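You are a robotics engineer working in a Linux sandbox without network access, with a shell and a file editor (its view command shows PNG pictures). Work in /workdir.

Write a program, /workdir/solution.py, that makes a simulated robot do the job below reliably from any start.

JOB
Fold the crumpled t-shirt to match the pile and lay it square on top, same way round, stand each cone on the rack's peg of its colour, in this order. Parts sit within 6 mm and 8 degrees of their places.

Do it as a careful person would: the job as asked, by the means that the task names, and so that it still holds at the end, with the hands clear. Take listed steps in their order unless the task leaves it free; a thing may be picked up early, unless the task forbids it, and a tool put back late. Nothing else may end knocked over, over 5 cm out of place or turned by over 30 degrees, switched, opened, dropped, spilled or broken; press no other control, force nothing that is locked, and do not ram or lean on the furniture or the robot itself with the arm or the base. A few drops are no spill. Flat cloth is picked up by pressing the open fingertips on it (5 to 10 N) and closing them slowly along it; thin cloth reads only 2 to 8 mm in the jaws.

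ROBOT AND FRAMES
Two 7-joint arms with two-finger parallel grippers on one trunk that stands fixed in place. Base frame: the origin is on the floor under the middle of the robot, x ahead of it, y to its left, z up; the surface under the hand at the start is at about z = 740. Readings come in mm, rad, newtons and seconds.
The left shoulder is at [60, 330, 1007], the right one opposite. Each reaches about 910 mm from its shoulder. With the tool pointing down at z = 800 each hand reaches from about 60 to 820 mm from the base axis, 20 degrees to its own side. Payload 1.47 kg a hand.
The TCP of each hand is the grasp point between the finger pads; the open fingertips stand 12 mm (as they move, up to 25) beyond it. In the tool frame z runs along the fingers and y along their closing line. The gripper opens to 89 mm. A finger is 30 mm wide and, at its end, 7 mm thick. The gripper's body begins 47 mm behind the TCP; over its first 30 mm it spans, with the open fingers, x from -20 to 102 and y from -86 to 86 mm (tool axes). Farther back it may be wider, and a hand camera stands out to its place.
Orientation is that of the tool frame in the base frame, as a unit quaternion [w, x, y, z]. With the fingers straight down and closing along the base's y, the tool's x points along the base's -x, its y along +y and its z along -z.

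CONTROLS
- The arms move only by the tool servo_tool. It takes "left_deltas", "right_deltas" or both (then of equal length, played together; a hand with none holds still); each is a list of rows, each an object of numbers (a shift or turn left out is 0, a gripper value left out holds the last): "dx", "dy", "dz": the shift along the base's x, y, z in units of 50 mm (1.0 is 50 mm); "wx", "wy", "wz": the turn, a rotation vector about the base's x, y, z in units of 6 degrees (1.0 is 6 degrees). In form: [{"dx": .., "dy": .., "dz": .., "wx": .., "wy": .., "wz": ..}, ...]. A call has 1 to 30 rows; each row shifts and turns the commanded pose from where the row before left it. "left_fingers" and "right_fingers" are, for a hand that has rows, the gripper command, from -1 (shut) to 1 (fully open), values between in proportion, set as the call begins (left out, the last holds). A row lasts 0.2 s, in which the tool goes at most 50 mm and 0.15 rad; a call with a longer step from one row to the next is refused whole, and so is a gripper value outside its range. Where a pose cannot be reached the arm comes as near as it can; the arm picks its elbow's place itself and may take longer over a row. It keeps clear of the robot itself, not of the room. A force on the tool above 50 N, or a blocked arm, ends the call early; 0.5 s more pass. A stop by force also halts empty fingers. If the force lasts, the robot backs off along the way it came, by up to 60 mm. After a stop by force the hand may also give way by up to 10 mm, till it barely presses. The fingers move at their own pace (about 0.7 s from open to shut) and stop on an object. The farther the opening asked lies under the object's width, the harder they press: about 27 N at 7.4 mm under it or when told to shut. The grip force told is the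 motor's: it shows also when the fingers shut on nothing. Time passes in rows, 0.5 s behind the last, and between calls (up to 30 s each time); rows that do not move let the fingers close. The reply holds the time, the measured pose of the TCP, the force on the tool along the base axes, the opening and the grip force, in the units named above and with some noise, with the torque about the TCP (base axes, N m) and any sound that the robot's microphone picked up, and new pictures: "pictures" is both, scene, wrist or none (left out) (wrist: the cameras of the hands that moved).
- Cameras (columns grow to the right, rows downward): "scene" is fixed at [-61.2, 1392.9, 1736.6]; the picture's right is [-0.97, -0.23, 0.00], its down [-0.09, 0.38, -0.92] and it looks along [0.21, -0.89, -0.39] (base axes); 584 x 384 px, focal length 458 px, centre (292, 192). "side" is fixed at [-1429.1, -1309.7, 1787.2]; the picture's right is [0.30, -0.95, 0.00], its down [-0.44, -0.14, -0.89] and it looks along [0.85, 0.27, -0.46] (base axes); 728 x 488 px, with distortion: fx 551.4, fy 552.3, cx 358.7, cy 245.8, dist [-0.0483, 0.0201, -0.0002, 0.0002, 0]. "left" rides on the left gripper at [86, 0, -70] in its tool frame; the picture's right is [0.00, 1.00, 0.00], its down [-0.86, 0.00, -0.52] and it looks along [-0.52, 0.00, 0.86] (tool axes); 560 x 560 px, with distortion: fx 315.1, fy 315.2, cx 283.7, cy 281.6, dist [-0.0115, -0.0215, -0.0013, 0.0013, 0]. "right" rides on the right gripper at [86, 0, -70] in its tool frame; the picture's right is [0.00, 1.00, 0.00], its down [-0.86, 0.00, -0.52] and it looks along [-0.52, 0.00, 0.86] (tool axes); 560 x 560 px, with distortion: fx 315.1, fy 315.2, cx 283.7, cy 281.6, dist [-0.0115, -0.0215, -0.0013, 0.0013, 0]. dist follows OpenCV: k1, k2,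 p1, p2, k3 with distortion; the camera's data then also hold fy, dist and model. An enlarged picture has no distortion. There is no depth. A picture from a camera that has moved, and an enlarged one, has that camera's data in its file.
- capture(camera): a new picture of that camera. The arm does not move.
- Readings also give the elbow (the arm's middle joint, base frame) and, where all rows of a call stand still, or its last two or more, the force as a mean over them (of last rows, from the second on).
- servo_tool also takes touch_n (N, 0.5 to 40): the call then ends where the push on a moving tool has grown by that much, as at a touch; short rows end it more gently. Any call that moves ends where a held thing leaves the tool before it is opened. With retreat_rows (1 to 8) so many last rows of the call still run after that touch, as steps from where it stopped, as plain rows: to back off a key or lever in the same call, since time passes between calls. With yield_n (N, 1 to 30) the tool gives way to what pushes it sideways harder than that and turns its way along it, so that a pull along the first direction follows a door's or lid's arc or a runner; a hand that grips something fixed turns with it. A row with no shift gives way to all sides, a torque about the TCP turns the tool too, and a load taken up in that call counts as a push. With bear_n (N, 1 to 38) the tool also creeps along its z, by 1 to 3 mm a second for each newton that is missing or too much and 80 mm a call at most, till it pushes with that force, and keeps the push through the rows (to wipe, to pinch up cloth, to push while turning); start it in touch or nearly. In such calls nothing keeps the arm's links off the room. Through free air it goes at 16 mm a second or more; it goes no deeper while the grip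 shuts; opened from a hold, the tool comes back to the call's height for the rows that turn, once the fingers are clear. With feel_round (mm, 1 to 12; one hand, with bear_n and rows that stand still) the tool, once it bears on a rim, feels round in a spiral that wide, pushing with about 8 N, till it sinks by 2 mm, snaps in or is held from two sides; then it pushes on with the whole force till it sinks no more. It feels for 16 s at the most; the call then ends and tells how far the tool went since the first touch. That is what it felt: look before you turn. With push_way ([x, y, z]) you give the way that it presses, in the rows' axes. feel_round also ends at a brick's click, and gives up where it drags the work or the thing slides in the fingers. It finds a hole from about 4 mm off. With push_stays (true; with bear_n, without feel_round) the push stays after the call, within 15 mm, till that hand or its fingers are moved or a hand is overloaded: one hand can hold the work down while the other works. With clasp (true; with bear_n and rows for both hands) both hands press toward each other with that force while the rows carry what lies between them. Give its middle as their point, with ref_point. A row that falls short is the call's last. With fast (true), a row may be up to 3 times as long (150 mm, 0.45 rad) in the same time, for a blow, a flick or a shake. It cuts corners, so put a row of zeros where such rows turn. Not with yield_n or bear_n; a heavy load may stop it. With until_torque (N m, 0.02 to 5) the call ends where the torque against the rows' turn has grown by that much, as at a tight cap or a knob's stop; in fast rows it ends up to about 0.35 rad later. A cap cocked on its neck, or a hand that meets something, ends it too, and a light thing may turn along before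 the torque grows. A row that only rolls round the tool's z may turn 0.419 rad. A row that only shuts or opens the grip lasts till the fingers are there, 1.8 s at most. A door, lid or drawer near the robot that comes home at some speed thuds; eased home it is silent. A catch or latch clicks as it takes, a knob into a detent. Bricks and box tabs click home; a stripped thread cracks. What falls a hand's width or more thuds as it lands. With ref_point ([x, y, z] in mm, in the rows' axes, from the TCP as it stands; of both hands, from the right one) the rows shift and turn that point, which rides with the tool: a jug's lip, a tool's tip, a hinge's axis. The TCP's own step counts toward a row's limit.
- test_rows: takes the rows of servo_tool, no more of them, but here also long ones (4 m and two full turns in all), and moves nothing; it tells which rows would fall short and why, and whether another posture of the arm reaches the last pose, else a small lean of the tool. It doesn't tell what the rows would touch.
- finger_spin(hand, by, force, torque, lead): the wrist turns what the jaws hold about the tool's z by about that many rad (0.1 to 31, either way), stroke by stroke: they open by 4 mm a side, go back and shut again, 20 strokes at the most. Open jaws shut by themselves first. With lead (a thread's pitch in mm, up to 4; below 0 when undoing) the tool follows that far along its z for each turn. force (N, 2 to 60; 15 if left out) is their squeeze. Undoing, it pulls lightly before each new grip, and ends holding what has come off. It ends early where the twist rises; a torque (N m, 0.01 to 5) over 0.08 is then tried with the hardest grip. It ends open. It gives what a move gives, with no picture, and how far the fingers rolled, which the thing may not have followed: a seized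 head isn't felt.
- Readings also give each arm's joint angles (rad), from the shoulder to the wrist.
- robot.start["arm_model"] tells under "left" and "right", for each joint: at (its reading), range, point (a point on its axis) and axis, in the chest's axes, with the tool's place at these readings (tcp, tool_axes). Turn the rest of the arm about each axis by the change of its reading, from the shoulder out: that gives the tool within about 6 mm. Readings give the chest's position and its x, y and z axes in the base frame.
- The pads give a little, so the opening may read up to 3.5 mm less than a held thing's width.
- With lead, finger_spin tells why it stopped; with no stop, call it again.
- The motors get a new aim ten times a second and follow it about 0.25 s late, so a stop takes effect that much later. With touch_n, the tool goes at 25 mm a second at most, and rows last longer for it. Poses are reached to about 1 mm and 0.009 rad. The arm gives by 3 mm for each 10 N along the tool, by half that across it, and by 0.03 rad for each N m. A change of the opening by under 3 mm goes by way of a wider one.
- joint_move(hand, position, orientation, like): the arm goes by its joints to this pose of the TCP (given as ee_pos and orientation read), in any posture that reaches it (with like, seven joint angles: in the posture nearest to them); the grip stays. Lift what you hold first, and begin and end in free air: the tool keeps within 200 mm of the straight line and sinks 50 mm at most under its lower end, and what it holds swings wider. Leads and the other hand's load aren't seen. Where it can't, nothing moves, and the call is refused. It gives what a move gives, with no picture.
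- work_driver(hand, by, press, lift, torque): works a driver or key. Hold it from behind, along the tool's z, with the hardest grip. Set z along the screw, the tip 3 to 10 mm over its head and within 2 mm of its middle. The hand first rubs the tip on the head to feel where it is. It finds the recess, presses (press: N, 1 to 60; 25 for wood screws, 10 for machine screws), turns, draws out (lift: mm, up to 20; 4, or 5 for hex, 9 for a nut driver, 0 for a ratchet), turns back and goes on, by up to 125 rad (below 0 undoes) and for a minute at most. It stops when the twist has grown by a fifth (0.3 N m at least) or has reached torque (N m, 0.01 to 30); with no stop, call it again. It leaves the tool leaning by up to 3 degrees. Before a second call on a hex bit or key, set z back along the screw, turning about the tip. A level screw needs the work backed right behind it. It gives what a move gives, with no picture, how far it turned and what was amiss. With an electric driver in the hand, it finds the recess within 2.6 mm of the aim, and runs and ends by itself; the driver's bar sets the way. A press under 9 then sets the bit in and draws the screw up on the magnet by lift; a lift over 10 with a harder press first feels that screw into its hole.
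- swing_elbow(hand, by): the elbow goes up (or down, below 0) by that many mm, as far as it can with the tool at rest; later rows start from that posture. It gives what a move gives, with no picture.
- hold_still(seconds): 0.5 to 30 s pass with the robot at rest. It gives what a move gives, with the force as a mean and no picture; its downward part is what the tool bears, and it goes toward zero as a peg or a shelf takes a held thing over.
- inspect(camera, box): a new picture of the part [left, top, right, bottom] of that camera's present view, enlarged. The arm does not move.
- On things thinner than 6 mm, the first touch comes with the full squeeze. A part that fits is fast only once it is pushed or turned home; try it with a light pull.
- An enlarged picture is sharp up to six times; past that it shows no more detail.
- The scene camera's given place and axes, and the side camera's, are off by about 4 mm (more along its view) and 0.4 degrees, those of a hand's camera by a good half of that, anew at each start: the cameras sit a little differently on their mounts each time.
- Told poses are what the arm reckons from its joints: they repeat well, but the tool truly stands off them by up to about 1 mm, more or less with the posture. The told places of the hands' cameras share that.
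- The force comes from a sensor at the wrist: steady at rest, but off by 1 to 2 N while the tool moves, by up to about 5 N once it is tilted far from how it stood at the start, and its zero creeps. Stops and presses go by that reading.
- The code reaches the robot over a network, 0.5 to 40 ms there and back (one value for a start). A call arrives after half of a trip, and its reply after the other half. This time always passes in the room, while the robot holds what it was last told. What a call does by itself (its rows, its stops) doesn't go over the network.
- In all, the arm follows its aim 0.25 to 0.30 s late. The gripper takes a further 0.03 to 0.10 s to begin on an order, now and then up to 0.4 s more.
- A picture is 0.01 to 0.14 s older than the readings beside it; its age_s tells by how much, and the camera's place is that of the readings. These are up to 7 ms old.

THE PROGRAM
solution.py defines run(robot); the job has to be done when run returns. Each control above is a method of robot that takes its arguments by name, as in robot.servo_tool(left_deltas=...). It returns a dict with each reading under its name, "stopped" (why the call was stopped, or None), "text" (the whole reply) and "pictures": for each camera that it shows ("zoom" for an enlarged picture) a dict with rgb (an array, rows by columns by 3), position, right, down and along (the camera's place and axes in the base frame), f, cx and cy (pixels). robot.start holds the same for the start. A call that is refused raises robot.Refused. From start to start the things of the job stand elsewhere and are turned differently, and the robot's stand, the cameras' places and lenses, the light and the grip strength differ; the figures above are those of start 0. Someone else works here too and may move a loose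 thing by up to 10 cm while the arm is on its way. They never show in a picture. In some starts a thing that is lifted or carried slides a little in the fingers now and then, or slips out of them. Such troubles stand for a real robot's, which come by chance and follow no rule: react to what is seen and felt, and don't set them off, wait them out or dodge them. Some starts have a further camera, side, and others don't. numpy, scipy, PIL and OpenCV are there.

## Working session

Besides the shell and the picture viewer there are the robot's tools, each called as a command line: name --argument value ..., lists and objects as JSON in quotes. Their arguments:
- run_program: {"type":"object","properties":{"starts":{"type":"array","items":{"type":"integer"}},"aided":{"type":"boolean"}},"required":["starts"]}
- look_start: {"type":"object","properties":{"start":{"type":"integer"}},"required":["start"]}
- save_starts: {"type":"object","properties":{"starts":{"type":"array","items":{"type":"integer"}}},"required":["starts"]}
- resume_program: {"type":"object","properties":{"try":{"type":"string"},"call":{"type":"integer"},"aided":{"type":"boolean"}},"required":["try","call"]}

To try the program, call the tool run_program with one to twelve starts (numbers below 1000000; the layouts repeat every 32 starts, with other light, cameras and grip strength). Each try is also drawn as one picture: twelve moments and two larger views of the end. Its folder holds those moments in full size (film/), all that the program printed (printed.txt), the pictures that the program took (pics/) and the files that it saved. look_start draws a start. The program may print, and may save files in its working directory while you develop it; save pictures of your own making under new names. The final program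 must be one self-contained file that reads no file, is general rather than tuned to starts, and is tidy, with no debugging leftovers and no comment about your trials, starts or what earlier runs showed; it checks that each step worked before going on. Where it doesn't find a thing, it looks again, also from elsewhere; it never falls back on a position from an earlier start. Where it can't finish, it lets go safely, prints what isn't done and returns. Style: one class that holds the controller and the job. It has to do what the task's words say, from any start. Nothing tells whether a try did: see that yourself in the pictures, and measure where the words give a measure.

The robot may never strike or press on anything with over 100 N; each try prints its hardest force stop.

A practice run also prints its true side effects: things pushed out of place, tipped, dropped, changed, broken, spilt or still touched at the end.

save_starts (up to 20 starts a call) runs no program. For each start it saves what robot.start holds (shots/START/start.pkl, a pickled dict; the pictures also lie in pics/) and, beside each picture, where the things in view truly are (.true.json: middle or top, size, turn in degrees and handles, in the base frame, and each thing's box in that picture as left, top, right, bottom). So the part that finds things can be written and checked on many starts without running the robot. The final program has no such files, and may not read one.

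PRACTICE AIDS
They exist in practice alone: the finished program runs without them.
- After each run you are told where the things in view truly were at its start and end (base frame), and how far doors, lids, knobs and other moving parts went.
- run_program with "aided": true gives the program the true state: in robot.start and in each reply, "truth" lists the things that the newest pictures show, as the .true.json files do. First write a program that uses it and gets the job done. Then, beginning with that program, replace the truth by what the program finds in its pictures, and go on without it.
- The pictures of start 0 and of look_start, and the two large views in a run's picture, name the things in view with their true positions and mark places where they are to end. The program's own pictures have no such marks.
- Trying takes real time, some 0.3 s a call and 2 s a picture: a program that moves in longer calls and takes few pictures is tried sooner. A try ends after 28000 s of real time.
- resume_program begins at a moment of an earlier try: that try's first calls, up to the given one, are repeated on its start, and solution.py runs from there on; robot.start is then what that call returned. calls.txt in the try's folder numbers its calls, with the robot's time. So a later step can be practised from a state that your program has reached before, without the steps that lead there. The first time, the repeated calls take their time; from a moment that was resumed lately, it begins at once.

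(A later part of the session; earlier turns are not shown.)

run_program --starts '[5,8,9,11,14,22]' --aided true

```text
start 5: the program ran to its end; ended at 152 s after 69 calls; force stops 1, the hardest at 50 N; side effects: none; picture: runs/010_start5/film.png
truly, at the start (base frame, mm): teal t-shirt middle [800.0, 443.0, 772.0], its own corners (two of the hem, then the upper outer ends) [[725.0, 469.0, 741.0], [795.0, 449.0, 741.0], [808.0, 333.0, 741.0], [778.0, 535.0, 741.0]], the middle of its top edge [869.0, 390.0, 745.0], 20% lying open; peg rack middle [648.0, -407.0, 768.0], turned -60.0 degrees; batch thread cone middle [333.0, -414.0, 785.0], turned -138.0 degrees; batch thread cone middle [376.0, -494.0, 786.0], turned 14.0 degrees; batch thread cone middle [492.0, -535.0, 782.0], turned 59.0 degrees; batch thread cone middle [427.0, -226.0, 782.0], turned -31.0 degrees; batch thread cone middle [478.0, -426.0, 788.0], turned -12.0 degrees; thread board middle [417.0, -375.0, 743.0], turned -90.0 degrees; folded teal t-shirt middle [481.0, 430.0, 798.0], turned -87.0 degrees; folded teal t-shirt middle [487.0, 426.0, 777.0], turned -86.0 degrees; folded teal t-shirt middle [485.0, 431.0, 756.0], turned -88.0 degrees; t-shirt board middle [485.0, 429.0, 743.0], turned -87.0 degrees
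truly, at the end (base frame, mm): teal t-shirt middle [533.0, 91.0, 749.0], its own corners (two of the hem, then the upper outer ends) [[719.0, 201.0, 752.0], [744.0, -10.0, 748.0], [443.0, 125.0, 764.0], [486.0, 108.0, 767.0]], the middle of its top edge [336.0, 110.0, 742.0], 52% lying open; peg rack middle [648.0, -407.0, 768.0], turned -60.0 degrees; batch thread cone middle [333.0, -414.0, 785.0], turned -138.0 degrees; batch thread cone middle [376.0, -494.0, 786.0], turned 14.0 degrees; batch thread cone middle [492.0, -535.0, 782.0], turned 59.0 degrees; batch thread cone middle [427.0, -226.0, 782.0], turned -31.0 degrees; batch thread cone middle [478.0, -426.0, 788.0], turned -12.0 degrees; folded teal t-shirt middle [481.0, 430.0, 798.0], turned -87.0 degrees; folded teal t-shirt middle [487.0, 426.0, 777.0], turned -86.0 degrees; folded teal t-shirt middle [485.0, 431.0, 756.0], turned -88.0 degrees; t-shirt board middle [485.0, 429.0, 743.0], turned -87.0 degrees; elastic spindle middle [487.0, -740.0, 768.0], turned -90.0 degrees; thread board middle [417.0, -375.0, 743.0], turned -90.0 degrees
the cloth was not caught

start 8: the program ran to its end; ended at 158 s after 70 calls; force stops 0; side effects: none; picture: runs/010_start8/film.png
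truly, at the start (base frame, mm): teal t-shirt middle [753.0, 407.0, 772.0], its own corners (two of the hem, then the upper outer ends) [[674.0, 396.0, 741.0], [746.0, 410.0, 741.0], [810.0, 312.0, 741.0], [693.0, 479.0, 741.0]], the middle of its top edge [838.0, 391.0, 745.0], 21% lying open; peg rack middle [670.0, -506.0, 768.0], turned -32.0 degrees; batch thread cone middle [465.0, -563.0, 782.0], turned 157.0 degrees; batch thread cone middle [392.0, -324.0, 788.0], turned -170.0 degrees; batch thread cone middle [438.0, -638.0, 782.0], turned 70.0 degrees; batch thread cone middle [527.0, -347.0, 782.0], turned -80.0 degrees; batch thread cone middle [369.0, -388.0, 788.0], turned 83.0 degrees; thread board middle [417.0, -425.0, 743.0], turned -90.0 degrees; folded teal t-shirt middle [457.0, 350.0, 798.0], turned -92.0 degrees; folded teal t-shirt middle [460.0, 342.0, 777.0], turned -91.0 degrees; folded teal t-shirt middle [461.0, 350.0, 756.0], turned -94.0 degrees; t-shirt board middle [461.0, 349.0, 743.0], turned -92.0 degrees
truly, at the end (base frame, mm): teal t-shirt middle [535.0, 6.0, 749.0], its own corners (two of the hem, then the upper outer ends) [[701.0, 171.0, 748.0], [759.0, -101.0, 763.0], [456.0, -6.0, 751.0], [503.0, 61.0, 762.0]], the middle of its top edge [331.0, 3.0, 742.0], 59% lying open; peg rack middle [670.0, -506.0, 768.0], turned -32.0 degrees; batch thread cone middle [465.0, -563.0, 782.0], turned 157.0 degrees; batch thread cone middle [392.0, -324.0, 788.0], turned -170.0 degrees; batch thread cone middle [438.0, -638.0, 782.0], turned 70.0 degrees; batch thread cone middle [527.0, -347.0, 782.0], turned -80.0 degrees; batch thread cone middle [369.0, -388.0, 788.0], turned 83.0 degrees; folded teal t-shirt middle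 [457.0, 350.0, 798.0], turned -92.0 degrees; folded teal t-shirt middle [460.0, 342.0, 777.0], turned -91.0 degrees; folded teal t-shirt middle [461.0, 350.0, 756.0], turned -94.0 degrees; t-shirt board middle [461.0, 349.0, 743.0], turned -92.0 degrees; thread board middle [417.0, -425.0, 743.0], turned -90.0 degrees; elastic spindle middle [487.0, -790.0, 768.0], turned -90.0 degrees
truly, parts that move: mailer front wall turns from 90 (shut) to 0 (open) degrees: 0 at the start, 0 to 0 on the way, 0 at the end; mailer right front ear turns from 90 (shut) to 0 (open) degrees: -0 at the start, -0 to -0 on the way, -0 at the end
the cloth was not caught

start 9: the program ran to its end; ended at 164 s after 71 calls; force stops 0; side effects: none; picture: runs/010_start9/film.png
truly, at the start (base frame, mm): teal t-shirt middle [648.0, 185.0, 772.0], its own corners (two of the hem, then the upper outer ends) [[569.0, 180.0, 741.0], [641.0, 188.0, 741.0], [697.0, 86.0, 741.0], [594.0, 262.0, 741.0]], the middle of its top edge [732.0, 161.0, 745.0], 20% lying open; peg rack middle [543.0, -518.0, 768.0], turned -130.0 degrees; batch thread cone middle [300.0, -502.0, 785.0], turned 106.0 degrees; batch thread cone middle [387.0, -506.0, 786.0], turned 4.0 degrees; batch thread cone middle [436.0, -683.0, 782.0], turned -24.0 degrees; batch thread cone middle [470.0, -840.0, 782.0], turned 116.0 degrees; batch thread cone middle [218.0, -605.0, 782.0], turned 12.0 degrees; folded teal t-shirt middle [369.0, 164.0, 798.0], turned -85.0 degrees; folded teal t-shirt middle [376.0, 162.0, 777.0], turned -84.0 degrees; folded teal t-shirt middle [374.0, 165.0, 756.0], turned -86.0 degrees; t-shirt board middle [374.0, 163.0, 743.0], turned -85.0 degrees; thread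 board middle [317.0, -625.0, 743.0], turned -90.0 degrees
truly, at the end (base frame, mm): teal t-shirt middle [489.0, -220.0, 749.0], its own corners (two of the hem, then the upper outer ends) [[689.0, -111.0, 744.0], [706.0, -317.0, 759.0], [417.0, -211.0, 752.0], [396.0, -226.0, 751.0]], the middle of its top edge [287.0, -235.0, 743.0], 58% lying open; peg rack middle [543.0, -518.0, 768.0], turned -130.0 degrees; batch thread cone middle [300.0, -502.0, 785.0], turned 106.0 degrees; batch thread cone middle [387.0, -506.0, 786.0], turned 4.0 degrees; batch thread cone middle [436.0, -683.0, 782.0], turned -24.0 degrees; batch thread cone middle [470.0, -840.0, 782.0], turned 116.0 degrees; batch thread cone middle [218.0, -605.0, 782.0], turned 12.0 degrees; thread board middle [317.0, -625.0, 743.0], turned -90.0 degrees; folded teal t-shirt middle [369.0, 164.0, 798.0], turned -85.0 degrees; folded teal t-shirt middle [376.0, 162.0, 777.0], turned -84.0 degrees; folded teal t-shirt middle [374.0, 165.0, 756.0], turned -86.0 degrees; t-shirt board middle [374.0, 163.0, 743.0], turned -85.0 degrees
the cloth was not caught

start 11: the program ran to its end; ended at 215 s after 102 calls; force stops 0; side effects: none; picture: runs/010_start11/film.png
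truly, at the start (base frame, mm): teal t-shirt middle [663.0, 536.0, 772.0], its own corners (two of the hem, then the upper outer ends) [[592.0, 500.0, 741.0], [655.0, 537.0, 741.0], [747.0, 465.0, 741.0], [582.0, 585.0, 741.0]], the middle of its top edge [749.0, 548.0, 745.0], 20% lying open; peg rack middle [527.0, -266.0, 768.0], turned -71.0 degrees; batch thread cone middle [343.0, -164.0, 782.0], turned -12.0 degrees; batch thread cone middle [306.0, -300.0, 788.0], turned 66.0 degrees; batch thread cone middle [264.0, -227.0, 788.0], turned -23.0 degrees; batch thread cone middle [516.0, -479.0, 782.0], turned -173.0 degrees; batch thread cone middle [442.0, -450.0, 782.0], turned 100.0 degrees; thread board middle [317.0, -325.0, 743.0], turned -90.0 degrees; folded teal t-shirt middle [350.0, 471.0, 798.0], turned -93.0 degrees; folded teal t-shirt middle [354.0, 463.0, 777.0], turned -92.0 degrees; folded teal t-shirt middle [355.0, 471.0, 756.0], turned -94.0 degrees; t-shirt board middle [355.0, 470.0, 743.0], turned -93.0 degrees
truly, at the end (base frame, mm): teal t-shirt middle [396.0, 103.0, 755.0], its own corners (two of the hem, then the upper outer ends) [[293.0, 110.0, 760.0], [297.0, 80.0, 744.0], [427.0, 107.0, 762.0], [431.0, 103.0, 756.0]], the middle of its top edge [293.0, 107.0, 741.0], 25% lying open; peg rack middle [527.0, -266.0, 768.0], turned -71.0 degrees; batch thread cone middle [343.0, -164.0, 782.0], turned -12.0 degrees; batch thread cone middle [306.0, -300.0, 788.0], turned 66.0 degrees; batch thread cone middle [264.0, -227.0, 788.0], turned -23.0 degrees; batch thread cone middle [516.0, -479.0, 782.0], turned -173.0 degrees; batch thread cone middle [442.0, -450.0, 782.0], turned 100.0 degrees; folded teal t-shirt middle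 [354.0, 463.0, 777.0], turned -92.0 degrees; folded teal t-shirt middle [350.0, 471.0, 798.0], turned -93.0 degrees; folded teal t-shirt middle [355.0, 471.0, 756.0], turned -94.0 degrees; t-shirt board middle [355.0, 470.0, 743.0], turned -93.0 degrees; elastic spindle middle [387.0, -690.0, 768.0], turned -90.0 degrees; hemmed pair of shorts middle [582.0, -625.0, 771.0], its own corners (two of the hem, then the upper outer ends) [[567.0, -607.0, 741.0], [569.0, -689.0, 741.0], [633.0, -685.0, 743.0], [634.0, -564.0, 742.0]], the middle of its top edge [644.0, -623.0, 741.0], 16% lying open; thread board middle [317.0, -325.0, 743.0], turned -90.0 degrees
solution.py:328: RuntimeWarning: invalid value encountered in cast
  hull = cv2.convexHull(self.project(picture, self.pile_box(10.0)).astype(np.int32))

start 14: the program ran to its end; ended at 162 s after 72 calls; force stops 0; side effects: none; picture: runs/010_start14/film.png
truly, at the start (base frame, mm): teal t-shirt middle [713.0, 476.0, 772.0], its own corners (two of the hem, then the upper outer ends) [[636.0, 495.0, 741.0], [708.0, 482.0, 741.0], [732.0, 367.0, 741.0], [684.0, 566.0, 741.0]], the middle of its top edge [787.0, 430.0, 745.0], 20% lying open; peg rack middle [603.0, -389.0, 768.0], turned 113.0 degrees; batch thread cone middle [303.0, -245.0, 786.0], turned -120.0 degrees; batch thread cone middle [295.0, -506.0, 782.0], turned 18.0 degrees; batch thread cone middle [305.0, -402.0, 786.0], turned -86.0 degrees; batch thread cone middle [410.0, -534.0, 782.0], turned -93.0 degrees; batch thread cone middle [451.0, -408.0, 788.0], turned 170.0 degrees; thread board middle [380.0, -351.0, 743.0], turned -81.0 degrees; folded teal t-shirt middle [420.0, 408.0, 798.0], turned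 -80.0 degrees; folded teal t-shirt middle [427.0, 407.0, 777.0], turned -79.0 degrees; folded teal t-shirt middle [425.0, 409.0, 756.0], turned -82.0 degrees; t-shirt board middle [425.0, 407.0, 743.0], turned -80.0 degrees
truly, at the end (base frame, mm): teal t-shirt middle [486.0, -9.0, 749.0], its own corners (two of the hem, then the upper outer ends) [[700.0, 82.0, 752.0], [703.0, -113.0, 757.0], [436.0, 0.0, 753.0], [386.0, -31.0, 763.0]], the middle of its top edge [282.0, -14.0, 742.0], 57% lying open; peg rack middle [603.0, -389.0, 768.0], turned 113.0 degrees; batch thread cone middle [303.0, -245.0, 786.0], turned -120.0 degrees; batch thread cone middle [295.0, -506.0, 782.0], turned 18.0 degrees; batch thread cone middle [305.0, -402.0, 786.0], turned -86.0 degrees; batch thread cone middle [410.0, -534.0, 782.0], turned -93.0 degrees; batch thread cone middle [451.0, -408.0, 788.0], turned 170.0 degrees; folded teal t-shirt middle [420.0, 408.0, 798.0], turned -80.0 degrees; folded teal t-shirt middle [427.0, 407.0, 777.0], turned -79.0 degrees; folded teal t-shirt middle [425.0, 409.0, 756.0], turned -82.0 degrees; elastic spindle middle [437.0, -740.0, 768.0], turned -90.0 degrees; t-shirt board middle [425.0, 407.0, 743.0], turned -80.0 degrees
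truly, parts that move: mailer right inner wall turns from 90 (shut) to 0 (open) degrees: 0 at the start, 0 to 0 on the way, 0 at the end
the cloth was not caught

start 22: the program ran to its end; ended at 162 s after 70 calls; force stops 0; side effects: none; picture: runs/010_start22/film.png
truly, at the start (base frame, mm): teal t-shirt middle [745.0, 364.0, 772.0], its own corners (two of the hem, then the upper outer ends) [[666.0, 368.0, 741.0], [738.0, 369.0, 741.0], [784.0, 261.0, 741.0], [698.0, 446.0, 741.0]], the middle of its top edge [826.0, 333.0, 745.0], 20% lying open; peg rack middle [616.0, -372.0, 768.0], turned -124.0 degrees; batch thread cone middle [372.0, -322.0, 782.0], turned 53.0 degrees; batch thread cone middle [365.0, -469.0, 788.0], turned -110.0 degrees; batch thread cone middle [349.0, -401.0, 788.0], turned 60.0 degrees; batch thread cone middle [273.0, -538.0, 782.0], turned -80.0 degrees; batch thread cone middle [487.0, -660.0, 782.0], turned -104.0 degrees; thread board middle [367.0, -475.0, 743.0], turned -90.0 degrees; folded teal t-shirt middle [417.0, 324.0, 798.0], turned -104.0 degrees; folded teal t-shirt middle [418.0, 311.0, 777.0], turned -103.0 degrees
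truly, at the end (base frame, mm): teal t-shirt middle [494.0, -62.0, 750.0], its own corners (two of the hem, then the upper outer ends) [[689.0, 51.0, 759.0], [707.0, -168.0, 754.0], [422.0, -65.0, 758.0], [432.0, -61.0, 750.0]], the middle of its top edge [291.0, -69.0, 743.0], 55% lying open; peg rack middle [616.0, -372.0, 768.0], turned -124.0 degrees; batch thread cone middle [372.0, -322.0, 782.0], turned 53.0 degrees; batch thread cone middle [365.0, -469.0, 788.0], turned -110.0 degrees; batch thread cone middle [349.0, -401.0, 788.0], turned 60.0 degrees; batch thread cone middle [273.0, -538.0, 782.0], turned -80.0 degrees; batch thread cone middle [487.0, -660.0, 782.0], turned -104.0 degrees; folded teal t-shirt middle [417.0, 324.0, 798.0], turned -104.0 degrees; folded teal t-shirt middle [418.0, 311.0, 777.0], turned -103.0 degrees; folded teal t-shirt middle [422.0, 323.0, 756.0], turned -105.0 degrees; thread board middle [367.0, -475.0, 743.0], turned -90.0 degrees; t-shirt board middle [421.0, 322.0, 743.0], turned -104.0 degrees; elastic spindle middle [437.0, -840.0, 768.0], turned -90.0 degrees
the cloth was not caught
```

```bash
cd /workdir; T=1 python3 dev/grid.py 010 330 b_drag c_lay1 d_lay2 e_sides f_pack
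```

```text
(1650, 1980, 3)
```

View /workdir/dev/v.jpg

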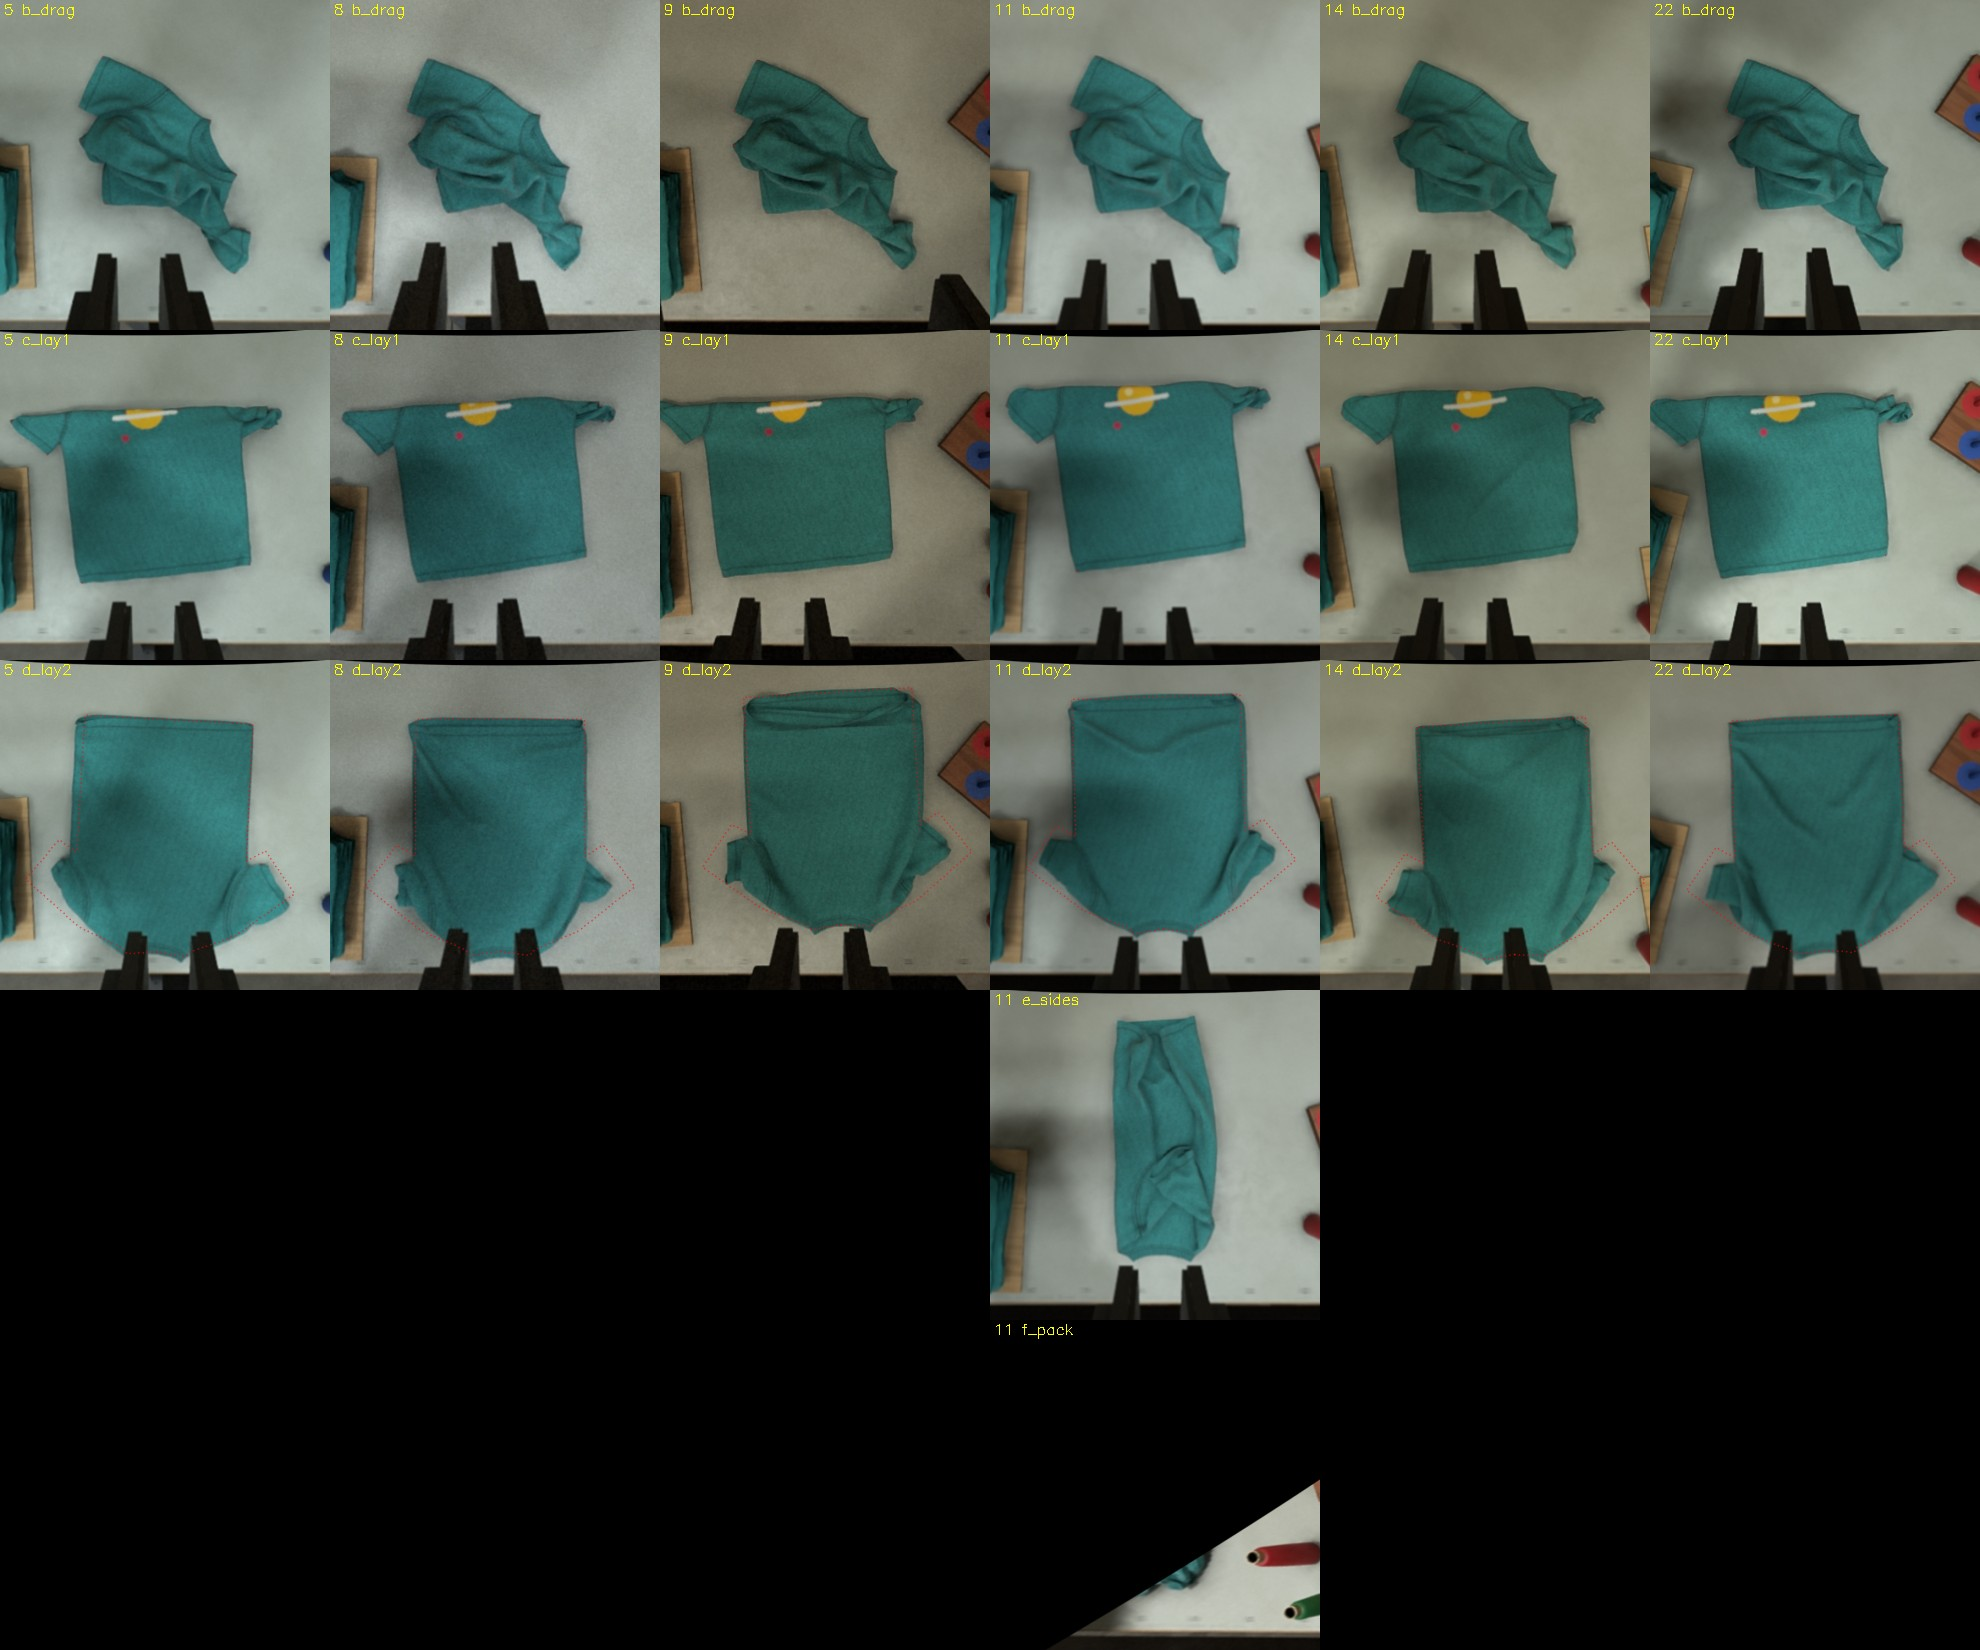

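```bash
cd /workdir
f() { sed -E 's/ real[0-9.]+//; s/ F\[[^]]*\]//g; s/\.[0-9]([],])/\1/g; s/left hand out of reach, approached as far as the arm can/LSHORT/g; s/right hand out of reach, approached as far as the arm can/RSHORT/g; s/servo //' | cut -c1-200; }; grep -E "SHORT|reach|STOP" runs/010_start*/log.txt | f | cut -c6-210 | head -20; echo; sed -n '/^frame/,$p' runs/010_start14/log.txt | f | tail -17; echo;  sed -n '/^== e_sides/,$p' runs/010_start11/log.txt | f
```

```text
010_start11/log.txt:#71 n7 t155.3 | L [679, 129, 770] y182 l-1,23 w15.6  ['LSHORT: row 1 (row 1: joint 1 at its end (1 is at the shoulder); short by 3.0 mm']
010_start11/log.txt:#72 n3 t156.1 | L [679, 131, 809] y182 l-1,23 w15.6  ['LSHORT: row 1 (row 1: joint 1 at its end (1 is at the shoulder); short by 5.0 mm']
010_start11/log.txt:#95 n7 t207.2 | L [271, 160, 804] y272 l17,-14 w16.3 | R [268, 49, 815] y-268 l17,15 w15.6  ["LSHORT: row 2 (row 2: the arm would meet the robot's body; short by 10.0 mm and "
010_start11/log.txt:#96 n3 t208.2 | L [271, 160, 804] y272 l17,-14 w16.3 | R [268, 48, 846] y-268 l17,15 w15.6  ["LSHORT: row 1 (row 1: the arm would meet the robot's body; short by 36.0 mm and "
010_start11/log.txt:#98 n14 t212.8 | L [271, 160, 804] y272 l17,-14 w16.3 | R [299, -619, 1100] y-214 l-0,-0 w15.6  ["LSHORT: row 1 (row 1: the arm would meet the robot's body; short by 28.0 mm a
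010_start11/log.txt:#100 n3 t213.7 | L [271, 160, 804] y272 l17,-14 w16.3  ["LSHORT: row 1 (row 1: the arm would meet the robot's body; short by 36.0 mm and "]
010_start11/log.txt:#101 n14 t215.2 | L [270, 160, 804] y272 l17,-14 w16.3 | R [306, -576, 1106] y-212 l1,0 w15.6  ["LSHORT: row 1 (row 1: the arm would meet the robot's body; short by 39.0 mm an
010_start5/log.txt:#67 n1 t147.9 | L [748, 222, 764] y177 l0,-0 w0.0 STOP stopped in row 1 (left hand): the force on the tool passed its limit at 50 N (the readings 

#57 n10 t133.9 | R [431, -0, 776] y-177 l1,-23 w3.1  
#58 n1 t134.9 | R [431, -1, 776] y-177 l1,-23 w16.1  
#59 n7 t136.9 | R [430, 22, 945] y-177 l1,-23 w16.1  
#60 n15 t140.5 | R [299, -619, 1100] y-215 l-0,-0 w16.1  
#61 n13 t143.7 | L [678, 154, 995] y183 l0,-0 w16.3 | R [300, -619, 1099] y-214 l-0,-0 w16.1  
#62 n6 t146.3 | L [677, 153, 766] y183 l0,0 w23.5  
#63 n2 t147.3 | L [677, 153, 765] y183 l0,0 w23.5  
#64 n1 t148.5 | L [678, 153, 764] y183 l0,-0 w0.0  
#65 n8 t150.6 | L [677, 155, 765] y183 l-0,-0 w34.1  
#66 n2 t151.6 | L [677, 155, 764] y183 l-0,-0 w34.1  
#67 n1 t152.8 | L [677, 154, 764] y183 l0,0 w0.0  
#68 n8 t155.8 | L [677, 155, 765] y183 l-0,-0 w46.1  
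#69 n2 t156.8 | L [677, 155, 763] y183 l0,0 w46.3  
#70 n1 t158.3 | L [679, 155, 764] y183 l0,-0 w0.0  
#71 n1 t160.2 | L [678, 154, 765] y183 l0,-0 w15.6  
#72 n7 t162.2 | L [677, 156, 928] y183 l-0,0 w16.1  
TROUBLE the cloth was not caught

== e_sides {'centre': [490, 106, 749], 'lies_open': 0.49, 'top_z': 784.0}
#89 n17 t190.5 | L [691, 182, 993] y272 l1,-15 w15.6 | R [699, 45, 994] y-268 l5,27 w16.0  
#90 n6 t193.0 | L [692, 175, 772] y272 l1,-14 w29.6 | R [699, 57, 771] y-268 l-1,23 w29.9  
#91 n2 t193.9 | L [693, 174, 770] y272 l1,-14 w29.9 | R [700, 59, 771] y-268 l-1,23 w29.9  
#92 n1 t199.4 | L [692, 173, 770] y272 l1,-14 w4.4 | R [699, 60, 770] y-268 l-1,23 w4.1  
#93 n18 t204.9 | L [292, 160, 784] y272 l17,-14 w4.4 | R [291, 50, 784] y-268 l17,15 w3.6  
#94 n1 t205.8 | L [292, 160, 784] y272 l17,-14 w16.3 | R [291, 50, 784] y-268 l17,15 w15.6  
#95 n7 t207.2 | L [271, 160, 804] y272 l17,-14 w16.3 | R [268, 49, 815] y-268 l17,15 w15.6  ["LSHORT: row 2 (row 2: the arm would meet the robot's body; short by 10.0 mm and "]
#96 n3 t208.2 | L [271, 160, 804] y272 l17,-14 w16.3 | R [268, 48, 846] y-268 l17,15 w15.6  ["LSHORT: row 1 (row 1: the arm would meet the robot's body; short by 36.0 mm and "]
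#97 n15 t212.1 | R [299, -619, 1101] y-214 l-0,0 w15.6  
#98 n14 t212.8 | L [271, 160, 804] y272 l17,-14 w16.3 | R [299, -619, 1100] y-214 l-0,-0 w15.6  ["LSHORT: row 1 (row 1: the arm would meet the robot's body; short by 28.0 mm and "]
#99 captu n0 t212.8  
#100 n3 t213.7 | L [271, 160, 804] y272 l17,-14 w16.3  ["LSHORT: row 1 (row 1: the arm would meet the robot's body; short by 36.0 mm and "]
#101 n14 t215.2 | L [270, 160, 804] y272 l17,-14 w16.3 | R [306, -576, 1106] y-212 l1,0 w15.6  ["LSHORT: row 1 (row 1: the arm would meet the robot's body; short by 39.0 mm and "]
#102 captu n0 t215.2  
== f_pack {'centre': [396, 103, 755], 'lies_open': 0.25, 'top_z': 790.0}
```

```bash
cd /workdir; ls runs/010_start14/film; grep -n "" runs/010_start14/calls.txt | sed -n '34,50p' | cut -c1-90; python3 - <<'E'
import cv2,numpy as np,glob
ims=[cv2.resize(cv2.imread(f'/workdir/runs/010_start{s}/d_lay2.png')[260:,:],None,fx=1.1,fy=1.1) for s in (5,8,9,11,14,22)]
cv2.imwrite('/workdir/dev/v.jpg',np.vstack([np.hstack(ims[:3]),np.hstack(ims[3:])]))
E
```

```text
00_0s.png
01_11s.png
02_27s.png
03_48s.png
04_62s.png
05_75s.png
06_89s.png
07_104s.png
08_119s.png
09_134s.png
10_152s.png
11_162s.png
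34:34 81.0 s servo_tool
35:35 82.1 s servo_tool
36:36 83.3 s servo_tool
37:37 84.5 s servo_tool
38:38 85.7 s servo_tool
39:39 89.5 s servo_tool
40:40 91.0 s servo_tool
41:41 93.1 s servo_tool
42:42 97.6 s servo_tool
43:43 101.8 s servo_tool
44:44 101.8 s capture
45:45 103.9 s servo_tool
46:46 105.6 s servo_tool
47:47 106.6 s servo_tool
48:48 108.4 s servo_tool
49:49 111.2 s servo_tool
50:50 112.2 s servo_tool
```

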